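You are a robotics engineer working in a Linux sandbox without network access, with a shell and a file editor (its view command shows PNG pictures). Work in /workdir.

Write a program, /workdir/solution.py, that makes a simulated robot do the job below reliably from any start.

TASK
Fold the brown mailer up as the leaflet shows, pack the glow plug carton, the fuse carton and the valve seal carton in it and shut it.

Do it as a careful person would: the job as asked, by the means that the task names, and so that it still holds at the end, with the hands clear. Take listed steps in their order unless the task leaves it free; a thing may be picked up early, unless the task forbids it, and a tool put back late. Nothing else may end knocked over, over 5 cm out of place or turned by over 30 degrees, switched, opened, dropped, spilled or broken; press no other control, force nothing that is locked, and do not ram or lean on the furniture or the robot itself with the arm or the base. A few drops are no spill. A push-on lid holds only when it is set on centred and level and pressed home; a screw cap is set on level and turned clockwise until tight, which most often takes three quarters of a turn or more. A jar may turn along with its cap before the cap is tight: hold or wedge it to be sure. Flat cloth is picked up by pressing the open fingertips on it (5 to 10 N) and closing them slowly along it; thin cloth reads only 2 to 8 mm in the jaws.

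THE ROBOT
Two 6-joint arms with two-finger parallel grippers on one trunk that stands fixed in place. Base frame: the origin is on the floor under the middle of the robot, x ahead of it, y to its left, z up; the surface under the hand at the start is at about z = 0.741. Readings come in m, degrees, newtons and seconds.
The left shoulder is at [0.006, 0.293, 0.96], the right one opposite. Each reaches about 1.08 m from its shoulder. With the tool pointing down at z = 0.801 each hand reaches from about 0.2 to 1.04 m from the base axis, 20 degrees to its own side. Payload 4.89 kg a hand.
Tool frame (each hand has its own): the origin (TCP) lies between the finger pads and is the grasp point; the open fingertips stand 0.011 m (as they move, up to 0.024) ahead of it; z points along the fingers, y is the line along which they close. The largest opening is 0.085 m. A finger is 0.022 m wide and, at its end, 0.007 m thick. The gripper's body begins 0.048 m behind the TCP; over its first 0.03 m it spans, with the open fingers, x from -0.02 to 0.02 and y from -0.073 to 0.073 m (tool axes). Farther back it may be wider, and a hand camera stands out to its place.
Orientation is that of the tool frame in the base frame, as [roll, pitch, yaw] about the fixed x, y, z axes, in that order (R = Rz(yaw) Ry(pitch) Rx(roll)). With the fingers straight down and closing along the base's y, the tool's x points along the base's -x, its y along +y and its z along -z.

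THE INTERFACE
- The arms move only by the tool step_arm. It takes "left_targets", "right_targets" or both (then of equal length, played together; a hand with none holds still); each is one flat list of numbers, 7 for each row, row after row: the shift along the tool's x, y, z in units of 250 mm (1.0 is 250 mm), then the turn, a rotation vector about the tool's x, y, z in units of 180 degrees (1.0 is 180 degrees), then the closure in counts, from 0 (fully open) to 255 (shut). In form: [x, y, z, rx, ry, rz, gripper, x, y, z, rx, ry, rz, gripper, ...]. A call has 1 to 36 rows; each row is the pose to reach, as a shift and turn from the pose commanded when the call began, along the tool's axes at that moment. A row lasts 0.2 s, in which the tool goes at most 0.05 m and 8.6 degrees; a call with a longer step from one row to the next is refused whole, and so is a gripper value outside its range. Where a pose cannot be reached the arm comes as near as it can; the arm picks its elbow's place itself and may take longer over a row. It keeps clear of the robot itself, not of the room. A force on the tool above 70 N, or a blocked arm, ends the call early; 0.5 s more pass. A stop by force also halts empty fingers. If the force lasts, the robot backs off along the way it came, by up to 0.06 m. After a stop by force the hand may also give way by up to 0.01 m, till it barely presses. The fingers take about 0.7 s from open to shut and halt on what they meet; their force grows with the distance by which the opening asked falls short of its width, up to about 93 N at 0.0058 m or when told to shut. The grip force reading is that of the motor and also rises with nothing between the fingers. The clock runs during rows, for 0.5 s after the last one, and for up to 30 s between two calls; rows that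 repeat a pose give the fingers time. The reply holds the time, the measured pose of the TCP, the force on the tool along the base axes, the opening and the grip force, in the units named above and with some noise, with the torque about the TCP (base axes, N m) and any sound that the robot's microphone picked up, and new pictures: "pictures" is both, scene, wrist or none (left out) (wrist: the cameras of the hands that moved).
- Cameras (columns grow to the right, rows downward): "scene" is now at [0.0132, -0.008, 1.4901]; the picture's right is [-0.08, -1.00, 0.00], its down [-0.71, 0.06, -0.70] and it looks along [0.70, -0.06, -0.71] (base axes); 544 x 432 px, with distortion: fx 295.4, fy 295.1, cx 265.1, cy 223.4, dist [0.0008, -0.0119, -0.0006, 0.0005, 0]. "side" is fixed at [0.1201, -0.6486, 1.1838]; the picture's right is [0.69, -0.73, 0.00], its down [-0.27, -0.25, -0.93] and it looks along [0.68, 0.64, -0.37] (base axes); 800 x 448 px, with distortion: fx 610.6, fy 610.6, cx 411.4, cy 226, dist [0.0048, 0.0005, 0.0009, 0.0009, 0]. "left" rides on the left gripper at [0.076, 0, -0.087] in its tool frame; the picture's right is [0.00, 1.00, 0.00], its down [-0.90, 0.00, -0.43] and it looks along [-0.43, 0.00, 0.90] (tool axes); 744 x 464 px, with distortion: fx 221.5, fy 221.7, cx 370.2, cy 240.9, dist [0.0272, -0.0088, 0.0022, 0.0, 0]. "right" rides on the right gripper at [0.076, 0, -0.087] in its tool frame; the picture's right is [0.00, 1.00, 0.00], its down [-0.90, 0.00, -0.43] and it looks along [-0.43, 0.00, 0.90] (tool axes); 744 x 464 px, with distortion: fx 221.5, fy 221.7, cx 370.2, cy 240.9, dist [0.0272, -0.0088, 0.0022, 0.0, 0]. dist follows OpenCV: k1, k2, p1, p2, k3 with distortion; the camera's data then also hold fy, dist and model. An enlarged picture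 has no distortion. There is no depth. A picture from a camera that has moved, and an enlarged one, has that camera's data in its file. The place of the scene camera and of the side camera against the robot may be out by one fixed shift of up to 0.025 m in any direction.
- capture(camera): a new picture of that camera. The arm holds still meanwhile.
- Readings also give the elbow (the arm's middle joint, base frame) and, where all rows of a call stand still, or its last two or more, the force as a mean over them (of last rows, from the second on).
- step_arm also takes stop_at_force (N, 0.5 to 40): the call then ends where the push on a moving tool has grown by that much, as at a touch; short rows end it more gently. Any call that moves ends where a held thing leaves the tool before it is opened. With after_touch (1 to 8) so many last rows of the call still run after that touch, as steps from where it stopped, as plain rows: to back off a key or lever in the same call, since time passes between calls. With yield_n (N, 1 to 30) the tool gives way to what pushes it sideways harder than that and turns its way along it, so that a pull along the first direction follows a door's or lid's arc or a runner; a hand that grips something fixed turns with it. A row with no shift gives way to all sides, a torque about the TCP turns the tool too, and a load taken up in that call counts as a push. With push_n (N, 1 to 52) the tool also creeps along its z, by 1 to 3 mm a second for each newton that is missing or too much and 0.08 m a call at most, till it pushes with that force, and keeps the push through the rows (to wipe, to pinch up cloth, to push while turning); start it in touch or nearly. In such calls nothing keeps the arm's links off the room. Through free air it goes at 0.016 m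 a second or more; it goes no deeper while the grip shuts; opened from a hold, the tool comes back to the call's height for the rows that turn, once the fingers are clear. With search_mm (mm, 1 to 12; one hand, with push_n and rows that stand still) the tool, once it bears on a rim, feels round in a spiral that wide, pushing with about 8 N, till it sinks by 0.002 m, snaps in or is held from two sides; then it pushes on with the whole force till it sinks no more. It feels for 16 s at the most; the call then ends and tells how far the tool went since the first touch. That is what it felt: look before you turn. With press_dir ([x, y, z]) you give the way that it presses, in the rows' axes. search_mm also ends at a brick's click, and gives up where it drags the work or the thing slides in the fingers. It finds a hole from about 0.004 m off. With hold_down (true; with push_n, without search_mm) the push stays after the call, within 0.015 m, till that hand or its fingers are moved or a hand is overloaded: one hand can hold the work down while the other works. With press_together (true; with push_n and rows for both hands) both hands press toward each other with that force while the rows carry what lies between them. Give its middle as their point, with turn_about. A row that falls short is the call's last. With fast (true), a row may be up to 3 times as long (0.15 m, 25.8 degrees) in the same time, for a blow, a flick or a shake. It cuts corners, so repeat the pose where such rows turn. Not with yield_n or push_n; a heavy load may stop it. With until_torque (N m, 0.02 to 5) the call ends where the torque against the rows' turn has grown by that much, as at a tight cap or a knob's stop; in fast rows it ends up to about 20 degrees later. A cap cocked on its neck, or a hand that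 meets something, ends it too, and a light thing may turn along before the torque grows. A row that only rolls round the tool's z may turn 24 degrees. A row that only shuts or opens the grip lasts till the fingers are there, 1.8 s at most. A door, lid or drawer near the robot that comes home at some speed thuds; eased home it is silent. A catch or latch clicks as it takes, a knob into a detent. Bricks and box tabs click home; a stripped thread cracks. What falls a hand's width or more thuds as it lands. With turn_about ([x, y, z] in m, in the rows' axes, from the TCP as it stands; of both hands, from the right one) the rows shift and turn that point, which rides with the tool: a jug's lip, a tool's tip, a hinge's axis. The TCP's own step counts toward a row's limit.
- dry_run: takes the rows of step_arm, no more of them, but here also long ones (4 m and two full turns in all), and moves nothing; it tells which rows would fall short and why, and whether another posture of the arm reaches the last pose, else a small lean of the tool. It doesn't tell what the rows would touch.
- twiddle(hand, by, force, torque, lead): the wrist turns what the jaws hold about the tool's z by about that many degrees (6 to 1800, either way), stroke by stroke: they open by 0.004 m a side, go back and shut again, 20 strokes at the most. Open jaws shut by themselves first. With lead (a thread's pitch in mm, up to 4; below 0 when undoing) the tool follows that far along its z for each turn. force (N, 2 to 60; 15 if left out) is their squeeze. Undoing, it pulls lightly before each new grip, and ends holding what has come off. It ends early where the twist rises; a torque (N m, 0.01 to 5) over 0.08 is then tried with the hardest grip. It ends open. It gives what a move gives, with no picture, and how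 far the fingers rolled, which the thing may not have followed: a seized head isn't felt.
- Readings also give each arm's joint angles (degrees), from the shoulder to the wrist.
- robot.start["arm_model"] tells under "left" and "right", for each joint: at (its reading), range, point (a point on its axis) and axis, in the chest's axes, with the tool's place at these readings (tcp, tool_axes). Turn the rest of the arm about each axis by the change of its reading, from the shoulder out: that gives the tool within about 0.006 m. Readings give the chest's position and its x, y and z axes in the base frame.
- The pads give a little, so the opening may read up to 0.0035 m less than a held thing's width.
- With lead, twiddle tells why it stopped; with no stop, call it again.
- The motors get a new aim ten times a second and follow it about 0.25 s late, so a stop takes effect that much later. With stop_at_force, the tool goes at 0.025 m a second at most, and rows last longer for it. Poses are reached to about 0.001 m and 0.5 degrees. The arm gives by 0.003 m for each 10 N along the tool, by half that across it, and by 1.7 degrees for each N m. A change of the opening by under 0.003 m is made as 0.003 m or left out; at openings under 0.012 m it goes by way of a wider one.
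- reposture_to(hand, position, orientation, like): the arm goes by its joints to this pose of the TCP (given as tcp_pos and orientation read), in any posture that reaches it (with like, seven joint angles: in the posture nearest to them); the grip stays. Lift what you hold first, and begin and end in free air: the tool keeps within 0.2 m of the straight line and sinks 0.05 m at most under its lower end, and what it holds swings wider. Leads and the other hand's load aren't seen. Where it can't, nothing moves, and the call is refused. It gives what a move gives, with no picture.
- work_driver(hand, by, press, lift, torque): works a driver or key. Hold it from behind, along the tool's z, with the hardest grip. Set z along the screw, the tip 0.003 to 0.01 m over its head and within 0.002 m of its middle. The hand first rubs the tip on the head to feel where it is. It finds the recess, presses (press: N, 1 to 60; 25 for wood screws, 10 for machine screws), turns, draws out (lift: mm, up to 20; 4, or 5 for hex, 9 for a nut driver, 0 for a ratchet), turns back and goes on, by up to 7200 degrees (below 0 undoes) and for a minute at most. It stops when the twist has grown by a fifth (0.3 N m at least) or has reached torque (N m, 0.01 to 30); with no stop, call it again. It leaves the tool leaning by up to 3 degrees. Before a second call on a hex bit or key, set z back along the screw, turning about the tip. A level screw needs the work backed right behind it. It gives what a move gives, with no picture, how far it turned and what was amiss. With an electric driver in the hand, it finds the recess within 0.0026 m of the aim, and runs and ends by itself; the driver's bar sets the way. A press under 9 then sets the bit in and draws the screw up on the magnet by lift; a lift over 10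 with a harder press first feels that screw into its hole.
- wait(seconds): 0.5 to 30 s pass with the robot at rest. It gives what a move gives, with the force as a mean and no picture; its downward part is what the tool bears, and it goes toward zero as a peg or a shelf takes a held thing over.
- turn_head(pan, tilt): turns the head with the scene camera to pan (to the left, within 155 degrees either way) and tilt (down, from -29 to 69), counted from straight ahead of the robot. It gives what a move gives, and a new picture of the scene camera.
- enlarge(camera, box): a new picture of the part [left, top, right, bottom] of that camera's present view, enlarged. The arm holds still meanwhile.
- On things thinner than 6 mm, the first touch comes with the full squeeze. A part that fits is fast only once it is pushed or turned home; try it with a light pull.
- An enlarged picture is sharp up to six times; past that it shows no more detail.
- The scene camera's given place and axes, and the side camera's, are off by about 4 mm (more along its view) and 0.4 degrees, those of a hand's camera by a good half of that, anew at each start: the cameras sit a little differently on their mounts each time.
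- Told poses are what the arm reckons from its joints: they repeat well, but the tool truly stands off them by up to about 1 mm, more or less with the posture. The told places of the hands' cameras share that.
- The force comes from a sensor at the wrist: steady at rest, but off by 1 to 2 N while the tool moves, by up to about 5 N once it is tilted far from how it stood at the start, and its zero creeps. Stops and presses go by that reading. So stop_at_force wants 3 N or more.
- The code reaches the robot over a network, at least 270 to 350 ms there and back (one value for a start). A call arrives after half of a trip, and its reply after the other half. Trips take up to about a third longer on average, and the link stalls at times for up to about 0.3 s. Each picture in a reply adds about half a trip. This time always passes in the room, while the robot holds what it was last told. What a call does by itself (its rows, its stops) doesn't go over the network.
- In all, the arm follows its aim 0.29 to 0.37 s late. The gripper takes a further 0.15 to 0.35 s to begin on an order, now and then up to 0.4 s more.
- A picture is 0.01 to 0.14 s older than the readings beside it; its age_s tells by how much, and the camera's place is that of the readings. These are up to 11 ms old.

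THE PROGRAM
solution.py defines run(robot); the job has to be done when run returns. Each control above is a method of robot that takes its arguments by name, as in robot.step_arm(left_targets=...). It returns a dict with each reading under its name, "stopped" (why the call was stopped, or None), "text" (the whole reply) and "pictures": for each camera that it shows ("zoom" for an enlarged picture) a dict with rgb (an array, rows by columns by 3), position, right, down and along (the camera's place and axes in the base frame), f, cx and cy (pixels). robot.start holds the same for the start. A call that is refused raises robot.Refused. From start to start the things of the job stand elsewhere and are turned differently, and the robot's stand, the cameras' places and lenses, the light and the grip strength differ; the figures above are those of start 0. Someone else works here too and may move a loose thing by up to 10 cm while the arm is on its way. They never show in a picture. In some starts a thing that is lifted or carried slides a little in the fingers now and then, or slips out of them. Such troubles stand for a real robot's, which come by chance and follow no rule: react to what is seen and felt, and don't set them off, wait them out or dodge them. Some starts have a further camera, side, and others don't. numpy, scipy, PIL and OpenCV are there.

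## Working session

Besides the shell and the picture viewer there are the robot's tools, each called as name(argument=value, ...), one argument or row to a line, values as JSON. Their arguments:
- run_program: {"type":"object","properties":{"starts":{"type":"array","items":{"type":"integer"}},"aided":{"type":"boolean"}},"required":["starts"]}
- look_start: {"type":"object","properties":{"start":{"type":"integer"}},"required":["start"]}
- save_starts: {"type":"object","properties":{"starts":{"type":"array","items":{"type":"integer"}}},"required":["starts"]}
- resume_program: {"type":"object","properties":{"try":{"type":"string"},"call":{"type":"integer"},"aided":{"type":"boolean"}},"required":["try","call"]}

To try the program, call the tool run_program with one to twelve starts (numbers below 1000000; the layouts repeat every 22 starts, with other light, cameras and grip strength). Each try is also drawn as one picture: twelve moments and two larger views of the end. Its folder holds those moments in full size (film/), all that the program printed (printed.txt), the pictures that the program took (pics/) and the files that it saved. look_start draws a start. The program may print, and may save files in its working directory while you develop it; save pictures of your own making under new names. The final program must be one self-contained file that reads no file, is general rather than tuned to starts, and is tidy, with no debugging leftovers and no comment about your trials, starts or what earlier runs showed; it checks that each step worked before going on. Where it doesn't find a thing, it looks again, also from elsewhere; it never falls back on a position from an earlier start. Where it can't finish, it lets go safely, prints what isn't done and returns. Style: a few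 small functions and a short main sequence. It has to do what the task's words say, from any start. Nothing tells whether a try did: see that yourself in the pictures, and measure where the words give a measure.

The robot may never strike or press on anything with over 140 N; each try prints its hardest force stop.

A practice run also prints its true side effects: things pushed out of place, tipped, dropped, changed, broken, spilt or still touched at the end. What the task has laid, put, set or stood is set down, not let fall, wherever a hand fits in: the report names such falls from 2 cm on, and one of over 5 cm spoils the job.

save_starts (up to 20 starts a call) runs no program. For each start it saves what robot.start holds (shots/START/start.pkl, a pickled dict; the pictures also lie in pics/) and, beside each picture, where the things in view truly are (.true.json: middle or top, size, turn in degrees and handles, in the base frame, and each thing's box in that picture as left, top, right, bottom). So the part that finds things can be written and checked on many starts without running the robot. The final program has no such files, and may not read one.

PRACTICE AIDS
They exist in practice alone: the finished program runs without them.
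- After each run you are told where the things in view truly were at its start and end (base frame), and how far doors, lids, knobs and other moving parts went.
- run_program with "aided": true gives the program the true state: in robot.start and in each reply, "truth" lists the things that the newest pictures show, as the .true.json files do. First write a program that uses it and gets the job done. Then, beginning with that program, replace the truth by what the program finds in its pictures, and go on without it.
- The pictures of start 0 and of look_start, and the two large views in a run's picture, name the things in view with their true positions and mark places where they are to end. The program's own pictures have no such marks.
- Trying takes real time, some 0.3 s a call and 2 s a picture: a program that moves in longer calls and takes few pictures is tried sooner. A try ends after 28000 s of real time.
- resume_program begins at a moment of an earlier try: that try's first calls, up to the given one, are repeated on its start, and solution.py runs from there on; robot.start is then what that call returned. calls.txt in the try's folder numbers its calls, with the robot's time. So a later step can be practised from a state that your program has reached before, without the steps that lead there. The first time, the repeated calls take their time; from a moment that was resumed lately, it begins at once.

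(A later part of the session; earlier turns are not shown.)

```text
truly, at the end (base frame, m): brown mailer middle [0.777, 0.158, 0.737], turned -90.0 degrees; glow plug carton middle [0.817, 0.173, 0.748], turned -90.0 degrees; brown mailer inside top [0.781, 0.158, 0.739], turned -90.0 degrees; fuse carton middle [0.777, 0.124, 0.746], turned -90.0 degrees; valve seal carton middle [0.772, 0.204, 0.748], turned 180.0 degrees; brown mailer left wall top middle [0.777, 0.253, 0.806], turned to 91.2 degrees (shut 90.0, open 0.0); brown mailer right wall top middle [0.777, 0.063, 0.806], turned to 91.3 degrees (shut 90.0, open 0.0); brown mailer left front ear middle [0.746, 0.253, 0.771], turned to 89.5 degrees (shut 90.0, open 0.0); brown mailer left outer wall middle [0.777, 0.257, 0.772], turned to 89.6 degrees (shut 90.0, open 0.0); brown mailer right front ear middle [0.745, 0.063, 0.771], turned to 89.5 degrees (shut 90.0, open 0.0); brown mailer right outer wall middle [0.777, 0.06, 0.772], turned to 89.6 degrees (shut 90.0, open 0.0); brown mailer left inner wall middle [0.777, 0.25, 0.772], turned to 88.3 degrees (shut 90.0, open 0.0); brown mailer left lid wing middle [0.779, 0.243, 0.778], turned to 95.9 degrees (shut 90.0, open 0.0); brown mailer right inner wall middle [0.777, 0.067, 0.772], turned to 88.1 degrees (shut 90.0, open 0.0); brown mailer right lid wing middle [0.778, 0.074, 0.778], turned to 95.4 degrees (shut 90.0, open 0.0); brown mailer left back ear middle [0.808, 0.253, 0.77], turned to 89.5 degrees (shut 90.0, open 0.0)
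truly, parts that move: brown mailer left front ear turns from 90 (shut) to 0 (open) degrees: -0 at the start, -0 to 149.8 on the way, 89.5 at the end; brown mailer left inner wall turns from 90 (shut) to 0 (open) degrees: 0 at the start, 0 to 107.4 on the way, 88.3 at the end; brown mailer left wall top turns from 90 (shut) to 0 (open) degrees: 0 at the start, 0 to 94.8 on the way, 91.2 at the end; brown mailer right front ear turns from 90 (shut) to 0 (open) degrees: -0 at the start, -0 to 150.8 on the way, 89.5 at the end; brown mailer left outer wall turns from 90 (shut) to 0 (open) degrees: -0 at the start, -0 to 90.1 on the way, 89.6 at the end; brown mailer right inner wall turns from 90 (shut) to 0 (open) degrees: 0 at the start, 0 to 109.6 on the way, 88.1 at the end; brown mailer right wall top turns from 90 (shut) to 0 (open) degrees: 0 at the start, 0 to 94.6 on the way, 91.3 at the end; brown mailer right outer wall turns from 90 (shut) to 0 (open) degrees: -0 at the start, -0 to 90.3 on the way, 89.6 at the end
shut 529 [1.2 1.4 0.7]

start 300013: the program ran to its end; ended at 1111 s after 553 calls; force stops 0; side effects: none; picture: runs/098_start300013/film.png
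truly, at the start (base frame, m): brown mailer middle [0.759, -0.09, 0.746], turned -64.0 degrees; glow plug carton middle [0.7, 0.256, 0.754], turned -106.0 degrees; brown mailer inside top [0.762, -0.088, 0.748], turned -64.0 degrees; fuse carton middle [0.729, -0.356, 0.752], turned -170.0 degrees; valve seal carton middle [1.036, -0.225, 0.753], turned -25.0 degrees; brown mailer right front ear middle [0.73, -0.237, 0.746], turned to -0.0 degrees (shut 90.0, open 0.0); brown mailer left inner wall middle [0.668, 0.098, 0.746], turned to 0.0 degrees (shut 90.0, open 0.0); brown mailer left wall top middle [0.684, 0.064, 0.746], turned to 0.0 degrees (shut 90.0, open 0.0); brown mailer front wall middle [0.677, -0.129, 0.746], turned to 0.0 degrees (shut 90.0, open 0.0); brown mailer left front ear middle [0.626, -0.021, 0.746], turned to -0.0 degrees (shut 90.0, open 0.0); brown mailer left outer wall middle [0.701, 0.03, 0.746], turned to -0.0 degrees (shut 90.0, open 0.0); brown mailer right outer wall middle [0.816, -0.21, 0.746], turned to -0.0 degrees (shut 90.0, open 0.0); brown mailer right wall top middle [0.833, -0.244, 0.746], turned to 0.0 degrees (shut 90.0, open 0.0); brown mailer right inner wall middle [0.849, -0.277, 0.746], turned to 0.0 degrees (shut 90.0, open 0.0); brown mailer left back ear middle [0.787, 0.057, 0.746], turned to 0.0 degrees (shut 90.0, open 0.0)
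truly, at the end (base frame, m): brown mailer middle [0.732, 0.171, 0.746], turned -90.0 degrees; glow plug carton middle [0.773, 0.185, 0.757], turned 90.0 degrees; brown mailer inside top [0.736, 0.171, 0.748], turned -90.0 degrees; fuse carton middle [0.732, 0.136, 0.755], turned -90.0 degrees; valve seal carton middle [0.729, 0.216, 0.756], turned 0.0 degrees; brown mailer left wall top middle [0.732, 0.266, 0.815], turned to 91.2 degrees (shut 90.0, open 0.0); brown mailer right wall top middle [0.731, 0.076, 0.816], turned to 89.4 degrees (shut 90.0, open 0.0); brown mailer left front ear middle [0.701, 0.266, 0.78], turned to 89.5 degrees (shut 90.0, open 0.0); brown mailer left outer wall middle [0.732, 0.269, 0.781], turned to 89.6 degrees (shut 90.0, open 0.0); brown mailer right front ear middle [0.7, 0.076, 0.78], turned to 89.5 degrees (shut 90.0, open 0.0); brown mailer right outer wall middle [0.731, 0.072, 0.781], turned to 89.6 degrees (shut 90.0, open 0.0); brown mailer left lid wing middle [0.734, 0.256, 0.788], turned to 94.4 degrees (shut 90.0, open 0.0); brown mailer left inner wall middle [0.732, 0.262, 0.781], turned to 88.2 degrees (shut 90.0, open 0.0); brown mailer right inner wall middle [0.731, 0.079, 0.782], turned to 90.0 degrees (shut 90.0, open 0.0); brown mailer right lid wing middle [0.733, 0.086, 0.788], turned to 94.9 degrees (shut 90.0, open 0.0); brown mailer left back ear middle [0.763, 0.266, 0.779], turned to 89.5 degrees (shut 90.0, open 0.0)
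truly, parts that move: brown mailer right front ear turns from 90 (shut) to 0 (open) degrees: -0 at the start, -0 to 150.2 on the way, 89.5 at the end; brown mailer left inner wall turns from 90 (shut) to 0 (open) degrees: 0 at the start, 0 to 110.3 on the way, 88.2 at the end; brown mailer left wall top turns from 90 (shut) to 0 (open) degrees: 0 at the start, 0 to 94.8 on the way, 91.2 at the end; brown mailer front wall turns from 90 (shut) to 0 (open) degrees: 0 at the start, -3.7 to 132.1 on the way, 89.3 at the end; brown mailer left front ear turns from 90 (shut) to 0 (open) degrees: -0 at the start, -0 to 151.9 on the way, 89.5 at the end; brown mailer left outer wall turns from 90 (shut) to 0 (open) degrees: -0 at the start, -0 to 90.3 on the way, 89.6 at the end; brown mailer right outer wall turns from 90 (shut) to 0 (open) degrees: -0 at the start, -0 to 90.3 on the way, 89.6 at the end; brown mailer right wall top turns from 90 (shut) to 0 (open) degrees: 0 at the start, 0 to 93.1 on the way, 89.4 at the end
shut 553 [1.6 1.6 0.7]

start 300014: the program ran to its end; ended at 1004 s after 491 calls; force stops 0; side effects: none; picture: runs/098_start300014/film.png
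truly, at the start (base frame, m): brown mailer middle [0.791, -0.131, 0.742], turned -135.0 degrees; glow plug carton middle [0.711, 0.307, 0.749], turned 31.0 degrees; brown mailer inside top [0.793, -0.134, 0.744], turned -135.0 degrees; fuse carton middle [0.719, -0.392, 0.748], turned -118.0 degrees; valve seal carton middle [0.875, -0.433, 0.749], turned -66.0 degrees; brown mailer right inner wall middle [0.644, -0.279, 0.742], turned to 0.0 degrees (shut 90.0, open 0.0); brown mailer right wall top middle [0.67, -0.252, 0.742], turned to 0.0 degrees (shut 90.0, open 0.0); brown mailer right outer wall middle [0.697, -0.225, 0.742], turned to -0.0 degrees (shut 90.0, open 0.0); brown mailer right front ear middle [0.642, -0.153, 0.742], turned to -0.0 degrees (shut 90.0, open 0.0); brown mailer right back ear middle [0.769, -0.28, 0.742], turned to 0.0 degrees (shut 90.0, open 0.0); brown mailer front wall middle [0.726, -0.067, 0.742], turned to 0.0 degrees (shut 90.0, open 0.0); brown mailer right lid wing middle [0.839, -0.338, 0.742], turned to 0.0 degrees (shut 90.0, open 0.0); brown mailer left front ear middle [0.812, 0.017, 0.742], turned to -0.0 degrees (shut 90.0, open 0.0)
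truly, at the end (base frame, m): brown mailer middle [0.688, 0.164, 0.742], turned -90.0 degrees; glow plug carton middle [0.727, 0.178, 0.752], turned -90.0 degrees; brown mailer inside top [0.692, 0.164, 0.744], turned -90.0 degrees; fuse carton middle [0.688, 0.13, 0.751], turned -90.0 degrees; valve seal carton middle [0.682, 0.208, 0.752], turned 0.0 degrees; brown mailer left wall top middle [0.689, 0.259, 0.811], turned to 88.6 degrees (shut 90.0, open 0.0); brown mailer right wall top middle [0.688, 0.068, 0.811], turned to 89.1 degrees (shut 90.0, open 0.0); brown mailer left front ear middle [0.657, 0.259, 0.776], turned to 89.5 degrees (shut 90.0, open 0.0); brown mailer left outer wall middle [0.689, 0.262, 0.777], turned to 89.6 degrees (shut 90.0, open 0.0); brown mailer right front ear middle [0.656, 0.069, 0.776], turned to 89.5 degrees (shut 90.0, open 0.0); brown mailer right outer wall middle [0.688, 0.065, 0.777], turned to 89.6 degrees (shut 90.0, open 0.0); brown mailer left inner wall middle [0.689, 0.255, 0.777], turned to 90.8 degrees (shut 90.0, open 0.0); brown mailer left lid wing middle [0.69, 0.249, 0.783], turned to 93.8 degrees (shut 90.0, open 0.0); brown mailer right inner wall middle [0.688, 0.072, 0.777], turned to 90.3 degrees (shut 90.0, open 0.0); brown mailer right lid wing middle [0.689, 0.079, 0.783], turned to 94.8 degrees (shut 90.0, open 0.0); brown mailer left back ear middle [0.719, 0.259, 0.775], turned to 89.5 degrees (shut 90.0, open 0.0)
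truly, parts that move: brown mailer right inner wall turns from 90 (shut) to 0 (open) degrees: 0 at the start, 0 to 110 on the way, 90.3 at the end; brown mailer right wall top turns from 90 (shut) to 0 (open) degrees: 0 at the start, 0 to 92.8 on the way, 89.1 at the end; brown mailer right outer wall turns from 90 (shut) to 0 (open) degrees: -0 at the start, -0 to 90.3 on the way, 89.6 at the end; brown mailer right front ear turns from 90 (shut) to 0 (open) degrees: -0 at the start, -0 to 150.2 on the way, 89.5 at the end; brown mailer right back ear turns from 90 (shut) to 0 (open) degrees: 0 at the start, -21.8 to 152.9 on the way, 89.5 at the end; brown mailer front wall turns from 90 (shut) to 0 (open) degrees: 0 at the start, -3.8 to 132.8 on the way, 89.4 at the end; brown mailer right lid wing turns from 90 (shut) to 0 (open) degrees: 0 at the start, 0 to 167.8 on the way, 94.8 at the end; brown mailer left front ear turns from 90 (shut) to 0 (open) degrees: -0 at the start, -0 to 149.4 on the way, 89.5 at the end
shut 491 [1.8 1.5 0.7]

start 300015: the program ran to its end; ended at 909 s after 468 calls; force stops 0; side effects: none; picture: runs/098_start300015/film.png
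truly, at the start (base frame, m): brown mailer middle [0.742, 0.064, 0.751], turned -54.0 degrees; glow plug carton middle [0.809, 0.407, 0.758], turned 148.0 degrees; brown mailer inside top [0.745, 0.066, 0.753], turned -54.0 degrees; fuse carton middle [0.878, -0.226, 0.758], turned -38.0 degrees; valve seal carton middle [0.935, -0.333, 0.758], turned -141.0 degrees; brown mailer left lid wing middle [0.822, 0.261, 0.751], turned to 0.0 degrees (shut 90.0, open 0.0); brown mailer left back ear middle [0.744, 0.214, 0.751], turned to 0.0 degrees (shut 90.0, open 0.0); brown mailer left inner wall middle [0.62, 0.232, 0.751], turned to 0.0 degrees (shut 90.0, open 0.0); brown mailer left wall top middle [0.642, 0.202, 0.751], turned to 0.0 degrees (shut 90.0, open 0.0); brown mailer left outer wall middle [0.664, 0.172, 0.751], turned to -0.0 degrees (shut 90.0, open 0.0); brown mailer right front ear middle [0.739, -0.086, 0.751], turned to -0.0 degrees (shut 90.0, open 0.0); brown mailer lid middle [0.888, 0.17, 0.751], turned to -0.0 degrees (shut 90.0, open 0.0); brown mailer back wall middle [0.816, 0.117, 0.751], turned to -0.0 degrees (shut 90.0, open 0.0); brown mailer left front ear middle [0.599, 0.109, 0.751], turned to -0.0 degrees (shut 90.0, open 0.0); brown mailer tuck flap middle [0.957, 0.22, 0.751], turned to -0.0 degrees (shut 90.0, open 0.0); brown mailer front wall middle [0.668, 0.011, 0.751], turned to 0.0 degrees (shut 90.0, open 0.0)
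truly, at the end (base frame, m): brown mailer middle [0.708, 0.172, 0.751], turned -90.0 degrees; glow plug carton middle [0.748, 0.184, 0.761], turned 90.0 degrees; brown mailer inside top [0.712, 0.172, 0.753], turned -90.0 degrees; fuse carton middle [0.707, 0.136, 0.761], turned -90.0 degrees; valve seal carton middle [0.703, 0.217, 0.761], turned -179.0 degrees; brown mailer left wall top middle [0.708, 0.267, 0.82], turned to 90.5 degrees (shut 90.0, open 0.0); brown mailer right wall top middle [0.709, 0.077, 0.82], turned to 90.4 degrees (shut 90.0, open 0.0); brown mailer left front ear middle [0.676, 0.267, 0.785], turned to 89.5 degrees (shut 90.0, open 0.0); brown mailer left outer wall middle [0.708, 0.27, 0.786], turned to 89.6 degrees (shut 90.0, open 0.0); brown mailer right front ear middle [0.677, 0.076, 0.785], turned to 89.5 degrees (shut 90.0, open 0.0); brown mailer right outer wall middle [0.709, 0.073, 0.786], turned to 89.6 degrees (shut 90.0, open 0.0); brown mailer left lid wing middle [0.71, 0.257, 0.792], turned to 94.0 degrees (shut 90.0, open 0.0); brown mailer left inner wall middle [0.708, 0.263, 0.786], turned to 88.9 degrees (shut 90.0, open 0.0); brown mailer right inner wall middle [0.709, 0.08, 0.786], turned to 89.0 degrees (shut 90.0, open 0.0); brown mailer right lid wing middle [0.711, 0.087, 0.792], turned to 94.9 degrees (shut 90.0, open 0.0); brown mailer left back ear middle [0.739, 0.267, 0.784], turned to 89.5 degrees (shut 90.0, open 0.0)
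truly, parts that move: brown mailer left lid wing turns from 90 (shut) to 0 (open) degrees: 0 at the start, -0.3 to 166.6 on the way, 94 at the end; brown mailer left back ear turns from 90 (shut) to 0 (open) degrees: 0 at the start, -22.1 to 151 on the way, 89.5 at the end; brown mailer left inner wall turns from 90 (shut) to 0 (open) degrees: 0 at the start, 0 to 111 on the way, 88.9 at the end; brown mailer left wall top turns from 90 (shut) to 0 (open) degrees: 0 at the start, 0 to 94.2 on the way, 90.5 at the end; brown mailer left outer wall turns from 90 (shut) to 0 (open) degrees: -0 at the start, -0 to 90.3 on the way, 89.6 at the end; brown mailer right front ear turns from 90 (shut) to 0 (open) degrees: -0 at the start, -0 to 149.2 on the way, 89.5 at the end; brown mailer lid turns from 90 (shut) to 0 (open) degrees: -0 at the start, -22.2 to 91.5 on the way, 91.5 at the end; brown mailer back wall turns from 90 (shut) to 0 (open) degrees: -0 at the start, -0.6 to 145.1 on the way, 90.9 at the end
shut 468 [1.3 1.  0.6]

start 300016: the program ran to its end; ended at 972 s after 473 calls; force stops 0; side effects: none; picture: runs/098_start300016/film.png
truly, at the start (base frame, m): brown mailer middle [0.785, -0.014, 0.749], turned -53.0 degrees; glow plug carton middle [0.769, 0.443, 0.756], turned 103.0 degrees; brown mailer inside top [0.789, -0.011, 0.75], turned -53.0 degrees; fuse carton middle [0.67, -0.374, 0.756], turned 179.0 degrees; valve seal carton middle [0.858, -0.407, 0.756], turned 96.0 degrees; brown mailer left inner wall middle [0.661, 0.153, 0.749], turned to 0.0 degrees (shut 90.0, open 0.0); brown mailer left wall top middle [0.684, 0.123, 0.749], turned to 0.0 degrees (shut 90.0, open 0.0); brown mailer left front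 ear middle [0.642, 0.029, 0.749], turned to -0.0 degrees (shut 90.0, open 0.0); brown mailer left outer wall middle [0.706, 0.093, 0.749], turned to -0.0 degrees (shut 90.0, open 0.0); brown mailer right front ear middle [0.785, -0.164, 0.749], turned to -0.0 degrees (shut 90.0, open 0.0); brown mailer right inner wall middle [0.909, -0.181, 0.749], turned to 0.0 degrees (shut 90.0, open 0.0); brown mailer left back ear middle [0.786, 0.136, 0.749], turned to 0.0 degrees (shut 90.0, open 0.0); brown mailer right wall top middle [0.887, -0.151, 0.749], turned to 0.0 degrees (shut 90.0, open 0.0); brown mailer right outer wall middle [0.865, -0.121, 0.749], turned to -0.0 degrees (shut 90.0, open 0.0); brown mailer front wall middle [0.712, -0.068, 0.749], turned to 0.0 degrees (shut 90.0, open 0.0); brown mailer left lid wing middle [0.863, 0.184, 0.749], turned to 0.0 degrees (shut 90.0, open 0.0)
truly, at the end (base frame, m): brown mailer middle [0.719, 0.167, 0.749], turned -90.0 degrees; glow plug carton middle [0.76, 0.185, 0.759], turned 90.0 degrees; brown mailer inside top [0.723, 0.167, 0.75], turned -90.0 degrees; fuse carton middle [0.717, 0.132, 0.759], turned 90.0 degrees; valve seal carton middle [0.714, 0.211, 0.759], turned 180.0 degrees; brown mailer left wall top middle [0.72, 0.262, 0.818], turned to 90.6 degrees (shut 90.0, open 0.0); brown mailer right wall top middle [0.719, 0.072, 0.818], turned to 91.2 degrees (shut 90.0, open 0.0); brown mailer left front ear middle [0.688, 0.262, 0.782], turned to 89.5 degrees (shut 90.0, open 0.0); brown mailer left outer wall middle [0.72, 0.266, 0.784], turned to 89.6 degrees (shut 90.0, open 0.0); brown mailer right front ear middle [0.687, 0.072, 0.782], turned to 89.5 degrees (shut 90.0, open 0.0); brown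 mailer right outer wall middle [0.719, 0.068, 0.784], turned to 89.6 degrees (shut 90.0, open 0.0); brown mailer left inner wall middle [0.72, 0.258, 0.784], turned to 88.8 degrees (shut 90.0, open 0.0); brown mailer left lid wing middle [0.721, 0.252, 0.79], turned to 94.7 degrees (shut 90.0, open 0.0); brown mailer right inner wall middle [0.719, 0.076, 0.784], turned to 88.2 degrees (shut 90.0, open 0.0); brown mailer right lid wing middle [0.721, 0.082, 0.79], turned to 95.1 degrees (shut 90.0, open 0.0); brown mailer left back ear middle [0.751, 0.262, 0.782], turned to 89.5 degrees (shut 90.0, open 0.0)
truly, parts that move: brown mailer left inner wall turns from 90 (shut) to 0 (open) degrees: 0 at the start, 0 to 110.3 on the way, 88.8 at the end; brown mailer left wall top turns from 90 (shut) to 0 (open) degrees: 0 at the start, 0 to 94.5 on the way, 90.6 at the end; brown mailer left front ear turns from 90 (shut) to 0 (open) degrees: -0 at the start, -0 to 150.4 on the way, 89.5 at the end; brown mailer left outer wall turns from 90 (shut) to 0 (open) degrees: -0 at the start, -0 to 90.3 on the way, 89.6 at the end; brown mailer right front ear turns from 90 (shut) to 0 (open) degrees: -0 at the start, -0 to 150.8 on the way, 89.5 at the end; brown mailer right inner wall turns from 90 (shut) to 0 (open) degrees: 0 at the start, 0 to 100 on the way, 88.2 at the end; brown mailer left back ear turns from 90 (shut) to 0 (open) degrees: 0 at the start, -20.6 to 150.4 on the way, 89.5 at the end; brown mailer right wall top turns from 90 (shut) to 0 (open) degrees: 0 at the start, 0 to 94.8 on the way, 91.2 at the end
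shut 473 [1.2 1.4 0.5] l=104

start 300017: the program ran to its end; ended at 955 s after 470 calls; force stops 0; side effects: none; picture: runs/098_start300017/film.png
truly, at the start (base frame, m): brown mailer middle [0.756, -0.029, 0.733], turned -133.0 degrees; glow plug carton middle [0.747, 0.321, 0.74], turned -24.0 degrees; brown mailer inside top [0.759, -0.032, 0.735], turned -133.0 degrees; fuse carton middle [0.719, -0.311, 0.74], turned -131.0 degrees; valve seal carton middle [0.881, -0.372, 0.74], turned 164.0 degrees; brown mailer right inner wall middle [0.615, -0.182, 0.733], turned to 0.0 degrees (shut 90.0, open 0.0); brown mailer right lid wing middle [0.812, -0.234, 0.733], turned to 0.0 degrees (shut 90.0, open 0.0); brown mailer right back ear middle [0.74, -0.178, 0.733], turned to 0.0 degrees (shut 90.0, open 0.0); brown mailer right wall top middle [0.64, -0.155, 0.733], turned to 0.0 degrees (shut 90.0, open 0.0); brown mailer front wall middle [0.689, 0.032, 0.733], turned to 0.0 degrees (shut 90.0, open 0.0); brown mailer right front ear middle [0.608, -0.057, 0.733], turned to -0.0 degrees (shut 90.0, open 0.0); brown mailer right outer wall middle [0.665, -0.127, 0.733], turned to -0.0 degrees (shut 90.0, open 0.0); brown mailer left front ear middle [0.771, 0.12, 0.733], turned to -0.0 degrees (shut 90.0, open 0.0); brown mailer lid middle [0.888, -0.152, 0.733], turned to -0.0 degrees (shut 90.0, open 0.0); brown mailer back wall middle [0.823, -0.091, 0.733], turned to -0.0 degrees (shut 90.0, open 0.0); brown mailer tuck flap middle [0.951, -0.21, 0.733], turned to -0.0 degrees (shut 90.0, open 0.0)
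truly, at the end (base frame, m): brown mailer middle [0.704, 0.161, 0.733], turned -90.0 degrees; glow plug carton middle [0.743, 0.175, 0.743], turned -90.0 degrees; brown mailer inside top [0.708, 0.161, 0.735], turned -90.0 degrees; fuse carton middle [0.705, 0.124, 0.743], turned -89.0 degrees; valve seal carton middle [0.696, 0.203, 0.743], turned -180.0 degrees; brown mailer left wall top middle [0.704, 0.256, 0.802], turned to 90.4 degrees (shut 90.0, open 0.0); brown mailer right wall top middle [0.704, 0.066, 0.802], turned to 91.6 degrees (shut 90.0, open 0.0); brown mailer left front ear middle [0.672, 0.256, 0.767], turned to 89.5 degrees (shut 90.0, open 0.0); brown mailer right front ear middle [0.673, 0.066, 0.767], turned to 89.5 degrees (shut 90.0, open 0.0); brown mailer left outer wall middle [0.704, 0.259, 0.768], turned to 89.6 degrees (shut 90.0, open 0.0); brown mailer right outer wall middle [0.704, 0.062, 0.768], turned to 89.6 degrees (shut 90.0, open 0.0); brown mailer left inner wall middle [0.704, 0.252, 0.768], turned to 89.0 degrees (shut 90.0, open 0.0); brown mailer left lid wing middle [0.706, 0.246, 0.775], turned to 94.8 degrees (shut 90.0, open 0.0); brown mailer right inner wall middle [0.704, 0.069, 0.768], turned to 87.8 degrees (shut 90.0, open 0.0); brown mailer right lid wing middle [0.706, 0.076, 0.774], turned to 94.9 degrees (shut 90.0, open 0.0); brown mailer left back ear middle [0.735, 0.256, 0.766], turned to 89.5 degrees (shut 90.0, open 0.0)
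truly, parts that move: brown mailer right inner wall turns from 90 (shut) to 0 (open) degrees: 0 at the start, 0 to 109.8 on the way, 87.8 at the end; brown mailer right lid wing turns from 90 (shut) to 0 (open) degrees: 0 at the start, 0 to 168.6 on the way, 94.9 at the end; brown mailer right back ear turns from 90 (shut) to 0 (open) degrees: 0 at the start, -20 to 151.9 on the way, 89.5 at the end; brown mailer right wall top turns from 90 (shut) to 0 (open) degrees: 0 at the start, 0 to 94.8 on the way, 91.6 at the end; brown mailer front wall turns from 90 (shut) to 0 (open) degrees: 0 at the start, -3.9 to 131 on the way, 89.4 at the end; brown mailer right front ear turns from 90 (shut) to 0 (open) degrees: -0 at the start, -0 to 149.3 on the way, 89.5 at the end; brown mailer right outer wall turns from 90 (shut) to 0 (open) degrees: -0 at the start, -0 to 90.3 on the way, 89.6 at the end; brown mailer left front ear turns from 90 (shut) to 0 (open) degrees: -0 at the start, -0 to 149.9 on the way, 89.5 at the end
shut 470 [0.9 1.8 1. ] tf=84

start 300018: the program ran to its end; ended at 980 s after 487 calls; force stops 0; side effects: none; picture: runs/098_start300018/film.png
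truly, at the start (base frame, m): brown mailer middle [0.765, 0.031, 0.751], turned -93.0 degrees; glow plug carton middle [0.708, 0.433, 0.758], turned 84.0 degrees; brown mailer inside top [0.769, 0.031, 0.753], turned -93.0 degrees; fuse carton middle [0.626, -0.299, 0.757], turned -164.0 degrees; valve seal carton middle [0.644, -0.181, 0.759], turned 166.0 degrees; brown mailer right front ear middle [0.669, -0.084, 0.751], turned to -0.0 degrees (shut 90.0, open 0.0); brown mailer right inner wall middle [0.753, -0.176, 0.751], turned to 0.0 degrees (shut 90.0, open 0.0); brown mailer right wall top middle [0.755, -0.139, 0.751], turned to 0.0 degrees (shut 90.0, open 0.0); brown mailer right outer wall middle [0.758, -0.101, 0.751], turned to -0.0 degrees (shut 90.0, open 0.0); brown mailer left inner wall middle [0.777, 0.239, 0.751], turned to 0.0 degrees (shut 90.0, open 0.0); brown mailer left wall top middle [0.775, 0.202, 0.751], turned to 0.0 degrees (shut 90.0, open 0.0); brown mailer left front ear middle [0.682, 0.156, 0.751], turned to -0.0 degrees (shut 90.0, open 0.0); brown mailer front wall middle [0.674, 0.036, 0.751], turned to 0.0 degrees (shut 90.0, open 0.0); brown mailer left outer wall middle [0.772, 0.164, 0.751], turned to -0.0 degrees (shut 90.0, open 0.0); brown mailer right back ear middle [0.848, -0.094, 0.751], turned to 0.0 degrees (shut 90.0, open 0.0); brown mailer left back ear middle [0.861, 0.146, 0.751], turned to 0.0 degrees (shut 90.0, open 0.0)
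truly, at the end (base frame, m): brown mailer middle [0.67, 0.169, 0.751], turned -90.0 degrees; glow plug carton middle [0.71, 0.182, 0.761], turned -90.0 degrees; brown mailer inside top [0.674, 0.169, 0.753], turned -90.0 degrees; fuse carton middle [0.671, 0.132, 0.76], turned -90.0 degrees; valve seal carton middle [0.664, 0.212, 0.762], turned 180.0 degrees; brown mailer left wall top middle [0.671, 0.264, 0.82], turned to 90.6 degrees (shut 90.0, open 0.0); brown mailer right wall top middle [0.669, 0.074, 0.82], turned to 88.1 degrees (shut 90.0, open 0.0); brown mailer left front ear middle [0.639, 0.264, 0.785], turned to 89.5 degrees (shut 90.0, open 0.0); brown mailer left outer wall middle [0.671, 0.267, 0.786], turned to 89.6 degrees (shut 90.0, open 0.0); brown mailer right front ear middle [0.638, 0.074, 0.785], turned to 89.5 degrees (shut 90.0, open 0.0); brown mailer right outer wall middle [0.669, 0.07, 0.786], turned to 89.6 degrees (shut 90.0, open 0.0); brown mailer left inner wall middle [0.671, 0.26, 0.786], turned to 88.8 degrees (shut 90.0, open 0.0); brown mailer left lid wing middle [0.672, 0.254, 0.792], turned to 94.9 degrees (shut 90.0, open 0.0); brown mailer right inner wall middle [0.669, 0.077, 0.786], turned to 91.3 degrees (shut 90.0, open 0.0); brown mailer right lid wing middle [0.671, 0.084, 0.792], turned to 95.3 degrees (shut 90.0, open 0.0); brown mailer left back ear middle [0.701, 0.264, 0.784], turned to 89.5 degrees (shut 90.0, open 0.0)
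truly, parts that move: brown mailer right front ear turns from 90 (shut) to 0 (open) degrees: -0 at the start, -0 to 149 on the way, 89.5 at the end; brown mailer right inner wall turns from 90 (shut) to 0 (open) degrees: 0 at the start, 0 to 108.1 on the way, 91.3 at the end; brown mailer right wall top turns from 90 (shut) to 0 (open) degrees: 0 at the start, 0 to 91.9 on the way, 88.1 at the end; brown mailer right outer wall turns from 90 (shut) to 0 (open) degrees: -0 at the start, -0 to 90.1 on the way, 89.6 at the end; brown mailer left inner wall turns from 90 (shut) to 0 (open) degrees: 0 at the start, 0 to 106.7 on the way, 88.8 at the end; brown mailer left wall top turns from 90 (shut) to 0 (open) degrees: 0 at the start, 0 to 94.1 on the way, 90.6 at the end; brown mailer left front ear turns from 90 (shut) to 0 (open) degrees: -0 at the start, -0 to 149.1 on the way, 89.5 at the end; brown mailer front wall turns from 90 (shut) to 0 (open) degrees: 0 at the start, -3.6 to 133.1 on the way, 89.3 at the end
shut 487 [1.6 2.6 0.7] tf=84

start 300019: the program ran to its end; ended at 979 s after 491 calls; force stops 0; side effects: none; picture: runs/098_start300019/film.png
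truly, at the start (base frame, m): brown mailer middle [0.739, -0.081, 0.741], turned -77.0 degrees; glow plug carton middle [0.787, 0.293, 0.749], turned -56.0 degrees; brown mailer inside top [0.743, -0.08, 0.743], turned -77.0 degrees; fuse carton middle [0.971, -0.281, 0.749], turned 74.0 degrees; valve seal carton middle [0.954, -0.471, 0.749], turned -58.0 degrees; brown mailer left inner wall middle [0.692, 0.122, 0.741], turned to 0.0 degrees (shut 90.0, open 0.0); brown mailer left wall top middle [0.701, 0.085, 0.741], turned to 0.0 degrees (shut 90.0, open 0.0); brown mailer left outer wall middle [0.709, 0.049, 0.741], turned to -0.0 degrees (shut 90.0, open 0.0); brown mailer left front ear middle [0.625, 0.016, 0.741], turned to -0.0 degrees (shut 90.0, open 0.0); brown mailer left back ear middle [0.799, 0.056, 0.741], turned to 0.0 degrees (shut 90.0, open 0.0); brown mailer right inner wall middle [0.785, -0.284, 0.741], turned to 0.0 degrees (shut 90.0, open 0.0); brown mailer right wall top middle [0.777, -0.248, 0.741], turned to 0.0 degrees (shut 90.0, open 0.0); brown mailer right front ear middle [0.678, -0.218, 0.741], turned to -0.0 degrees (shut 90.0, open 0.0); brown mailer left lid wing middle [0.889, 0.069, 0.741], turned to 0.0 degrees (shut 90.0, open 0.0); brown mailer front wall middle [0.65, -0.101, 0.741], turned to 0.0 degrees (shut 90.0, open 0.0); brown mailer right outer wall middle [0.768, -0.211, 0.741], turned to -0.0 degrees (shut 90.0, open 0.0)
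truly, at the end (base frame, m): brown mailer middle [0.701, 0.169, 0.741], turned -91.0 degrees; glow plug carton middle [0.741, 0.179, 0.752], turned -91.0 degrees; brown mailer inside top [0.705, 0.169, 0.743], turned -91.0 degrees; fuse carton middle [0.699, 0.133, 0.752], turned 90.0 degrees; valve seal carton middle [0.697, 0.213, 0.752], turned 0.0 degrees; brown mailer left wall top middle [0.702, 0.264, 0.81], turned to 90.9 degrees (shut 90.0, open 0.0); brown mailer right wall top middle [0.7, 0.074, 0.81], turned to 91.4 degrees (shut 90.0, open 0.0); brown mailer left front ear middle [0.67, 0.264, 0.775], turned to 89.5 degrees (shut 90.0, open 0.0); brown mailer left outer wall middle [0.702, 0.267, 0.776], turned to 89.6 degrees (shut 90.0, open 0.0); brown mailer right front ear middle [0.668, 0.074, 0.775], turned to 89.5 degrees (shut 90.0, open 0.0); brown mailer right outer wall middle [0.7, 0.07, 0.776], turned to 89.6 degrees (shut 90.0, open 0.0); brown mailer left inner wall middle [0.702, 0.26, 0.776], turned to 88.5 degrees (shut 90.0, open 0.0); brown mailer left lid wing middle [0.703, 0.253, 0.783], turned to 95.7 degrees (shut 90.0, open 0.0); brown mailer right inner wall middle [0.7, 0.077, 0.776], turned to 88.0 degrees (shut 90.0, open 0.0); brown mailer right lid wing middle [0.702, 0.084, 0.783], turned to 96.0 degrees (shut 90.0, open 0.0); brown mailer left back ear middle [0.732, 0.264, 0.774], turned to 89.5 degrees (shut 90.0, open 0.0)
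truly, parts that move: brown mailer left inner wall turns from 90 (shut) to 0 (open) degrees: 0 at the start, 0 to 108.2 on the way, 88.5 at the end; brown mailer left wall top turns from 90 (shut) to 0 (open) degrees: 0 at the start, 0 to 94.5 on the way, 90.9 at the end; brown mailer left outer wall turns from 90 (shut) to 0 (open) degrees: -0 at the start, -0 to 90.3 on the way, 89.6 at the end; brown mailer left front ear turns from 90 (shut) to 0 (open) degrees: -0 at the start, -0 to 151.1 on the way, 89.5 at the end; brown mailer left back ear turns from 90 (shut) to 0 (open) degrees: 0 at the start, -20.1 to 149.6 on the way, 89.5 at the end; brown mailer right inner wall turns from 90 (shut) to 0 (open) degrees: 0 at the start, 0 to 106.3 on the way, 88 at the end; brown mailer right wall top turns from 90 (shut) to 0 (open) degrees: 0 at the start, 0 to 94.8 on the way, 91.4 at the end; brown mailer right front ear turns from 90 (shut) to 0 (open) degrees: -0 at the start, -0 to 150.1 on the way, 89.5 at the end
shut 491 [1.3 1.8 0.7] tf=84

start 300020: the program ran to its end; ended at 1061 s after 494 calls; force stops 0; side effects: none; picture: runs/098_start300020/film.png
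truly, at the start (base frame, m): brown mailer middle [0.735, 0.075, 0.734], turned -86.0 degrees; glow plug carton middle [0.943, 0.32, 0.741], turned -5.0 degrees; brown mailer inside top [0.739, 0.076, 0.735], turned -86.0 degrees; fuse carton middle [0.864, -0.173, 0.741], turned 132.0 degrees; valve seal carton middle [0.694, -0.278, 0.741], turned 106.0 degrees; brown mailer left inner wall middle [0.721, 0.283, 0.734], turned to 0.0 degrees (shut 90.0, open 0.0); brown mailer left wall top middle [0.723, 0.246, 0.734], turned to 0.0 degrees (shut 90.0, open 0.0); brown mailer left outer wall middle [0.726, 0.208, 0.734], turned to -0.0 degrees (shut 90.0, open 0.0); brown mailer left front ear middle [0.637, 0.189, 0.734], turned to -0.0 degrees (shut 90.0, open 0.0); brown mailer left back ear middle [0.816, 0.201, 0.734], turned to 0.0 degrees (shut 90.0, open 0.0); brown mailer right front ear middle [0.653, -0.05, 0.734], turned to -0.0 degrees (shut 90.0, open 0.0); brown mailer right inner wall middle [0.749, -0.132, 0.734], turned to 0.0 degrees (shut 90.0, open 0.0); brown mailer right wall top middle [0.746, -0.095, 0.734], turned to 0.0 degrees (shut 90.0, open 0.0); brown mailer right outer wall middle [0.744, -0.057, 0.734], turned to -0.0 degrees (shut 90.0, open 0.0); brown mailer left lid wing middle [0.907, 0.2, 0.734], turned to 0.0 degrees (shut 90.0, open 0.0); brown mailer front wall middle [0.644, 0.069, 0.734], turned to 0.0 degrees (shut 90.0, open 0.0)
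truly, at the end (base frame, m): brown mailer middle [0.681, 0.171, 0.734], turned -90.0 degrees; glow plug carton middle [0.72, 0.184, 0.744], turned -90.0 degrees; brown mailer inside top [0.685, 0.171, 0.735], turned -90.0 degrees; fuse carton middle [0.68, 0.135, 0.744], turned 91.0 degrees; valve seal carton middle [0.673, 0.215, 0.744], turned -180.0 degrees; brown mailer left wall top middle [0.681, 0.267, 0.803], turned to 91.2 degrees (shut 90.0, open 0.0); brown mailer right wall top middle [0.681, 0.076, 0.803], turned to 91.9 degrees (shut 90.0, open 0.0); brown mailer left front ear middle [0.649, 0.266, 0.767], turned to 89.5 degrees (shut 90.0, open 0.0); brown mailer left outer wall middle [0.681, 0.27, 0.769], turned to 89.6 degrees (shut 90.0, open 0.0); brown mailer right front ear middle [0.649, 0.076, 0.767], turned to 89.5 degrees (shut 90.0, open 0.0); brown mailer right outer wall middle [0.681, 0.073, 0.769], turned to 89.6 degrees (shut 90.0, open 0.0); brown mailer left inner wall middle [0.681, 0.263, 0.769], turned to 88.2 degrees (shut 90.0, open 0.0); brown mailer left lid wing middle [0.682, 0.255, 0.775], turned to 97.3 degrees (shut 90.0, open 0.0); brown mailer right inner wall middle [0.681, 0.08, 0.769], turned to 87.5 degrees (shut 90.0, open 0.0); brown mailer right lid wing middle [0.683, 0.087, 0.775], turned to 95.3 degrees (shut 90.0, open 0.0); brown mailer left back ear middle [0.712, 0.266, 0.766], turned to 89.5 degrees (shut 90.0, open 0.0)
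truly, parts that move: brown mailer left inner wall turns from 90 (shut) to 0 (open) degrees: 0 at the start, 0 to 109.8 on the way, 88.2 at the end; brown mailer left wall top turns from 90 (shut) to 0 (open) degrees: 0 at the start, 0 to 94.6 on the way, 91.2 at the end; brown mailer left outer wall turns from 90 (shut) to 0 (open) degrees: -0 at the start, -0 to 90.3 on the way, 89.6 at the end; brown mailer left front ear turns from 90 (shut) to 0 (open) degrees: -0 at the start, -0.1 to 150.6 on the way, 89.5 at the end; brown mailer left back ear turns from 90 (shut) to 0 (open) degrees: 0 at the start, -23.9 to 151.2 on the way, 89.5 at the end; brown mailer right front ear turns from 90 (shut) to 0 (open) degrees: -0 at the start, -0.1 to 151.3 on the way, 89.5 at the end; brown mailer right inner wall turns from 90 (shut) to 0 (open) degrees: 0 at the start, 0 to 110.3 on the way, 87.5 at the end; brown mailer right wall top turns from 90 (shut) to 0 (open) degrees: 0 at the start, 0 to 94.7 on the way, 91.9 at the end
shut 494 [1.5 1.9 0.5] tf=83

start 300021: the program ran to its end; ended at 1069 s after 536 calls; force stops 0; side effects: none; picture: runs/098_start300021/film.png
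truly, at the start (base frame, m): brown mailer middle [0.756, 0.078, 0.735], turned -116.0 degrees; glow plug carton middle [0.684, 0.424, 0.743], turned 146.0 degrees; brown mailer inside top [0.76, 0.076, 0.736], turned -116.0 degrees; fuse carton middle [0.923, -0.281, 0.741], turned -173.0 degrees; valve seal carton middle [0.717, -0.209, 0.742], turned 163.0 degrees; brown mailer right inner wall middle [0.664, -0.109, 0.735], turned to 0.0 degrees (shut 90.0, open 0.0); brown mailer right wall top middle [0.681, -0.075, 0.735], turned to 0.0 degrees (shut 90.0, open 0.0); brown mailer right outer wall middle [0.697, -0.042, 0.735], turned to -0.0 degrees (shut 90.0, open 0.0); brown mailer left front ear middle [0.729, 0.225, 0.735], turned to -0.0 degrees (shut 90.0, open 0.0); brown mailer left inner wall middle [0.848, 0.264, 0.735], turned to 0.0 degrees (shut 90.0, open 0.0); brown mailer right back ear middle [0.783, -0.07, 0.735], turned to 0.0 degrees (shut 90.0, open 0.0); brown mailer left wall top middle [0.832, 0.231, 0.735], turned to 0.0 degrees (shut 90.0, open 0.0); brown mailer right front ear middle [0.623, 0.01, 0.735], turned to -0.0 degrees (shut 90.0, open 0.0); brown mailer left outer wall middle [0.815, 0.197, 0.735], turned to -0.0 degrees (shut 90.0, open 0.0); brown mailer right lid wing middle [0.868, -0.103, 0.735], turned to 0.0 degrees (shut 90.0, open 0.0); brown mailer front wall middle [0.675, 0.118, 0.735], turned to 0.0 degrees (shut 90.0, open 0.0)
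truly, at the end (base frame, m): brown mailer middle [0.695, 0.174, 0.735], turned -90.0 degrees; glow plug carton middle [0.735, 0.189, 0.746], turned 90.0 degrees; brown mailer inside top [0.699, 0.174, 0.736], turned -90.0 degrees; fuse carton middle [0.694, 0.136, 0.744], turned 90.0 degrees; valve seal carton middle [0.689, 0.217, 0.745], turned -180.0 degrees; brown mailer left wall top middle [0.695, 0.269, 0.804], turned to 90.6 degrees (shut 90.0, open 0.0); brown mailer right wall top middle [0.695, 0.078, 0.804], turned to 90.3 degrees (shut 90.0, open 0.0); brown mailer left front ear middle [0.663, 0.269, 0.768], turned to 89.5 degrees (shut 90.0, open 0.0); brown mailer left outer wall middle [0.695, 0.272, 0.769], turned to 89.6 degrees (shut 90.0, open 0.0); brown mailer right front ear middle [0.664, 0.078, 0.768], turned to 89.5 degrees (shut 90.0, open 0.0); brown mailer right outer wall middle [0.695, 0.075, 0.769], turned to 89.6 degrees (shut 90.0, open 0.0); brown mailer left inner wall middle [0.695, 0.265, 0.77], turned to 88.8 degrees (shut 90.0, open 0.0); brown mailer left lid wing middle [0.697, 0.258, 0.776], turned to 95.1 degrees (shut 90.0, open 0.0); brown mailer right inner wall middle [0.695, 0.082, 0.77], turned to 89.1 degrees (shut 90.0, open 0.0); brown mailer right lid wing middle [0.697, 0.091, 0.776], turned to 98.9 degrees (shut 90.0, open 0.0); brown mailer left back ear middle [0.726, 0.269, 0.767], turned to 89.5 degrees (shut 90.0, open 0.0)
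truly, parts that move: brown mailer right inner wall turns from 90 (shut) to 0 (open) degrees: 0 at the start, 0 to 109.5 on the way, 89.1 at the end; brown mailer right wall top turns from 90 (shut) to 0 (open) degrees: 0 at the start, 0 to 93 on the way, 90.3 at the end; brown mailer right outer wall turns from 90 (shut) to 0 (open) degrees: -0 at the start, -0 to 90.3 on the way, 89.6 at the end; brown mailer left front ear turns from 90 (shut) to 0 (open) degrees: -0 at the start, -0 to 150.5 on the way, 89.5 at the end; brown mailer left inner wall turns from 90 (shut) to 0 (open) degrees: 0 at the start, 0 to 108.7 on the way, 88.8 at the end; brown mailer right back ear turns from 90 (shut) to 0 (open) degrees: 0 at the start, -20.2 to 151 on the way, 89.5 at the end; brown mailer left wall top turns from 90 (shut) to 0 (open) degrees: 0 at the start, 0 to 93.8 on the way, 90.6 at the end; brown mailer right front ear turns from 90 (shut) to 0 (open) degrees: -0 at the start, -0 to 151.6 on the way, 89.5 at the end
shut 536 [2.  1.4 0.7] tf=84
```

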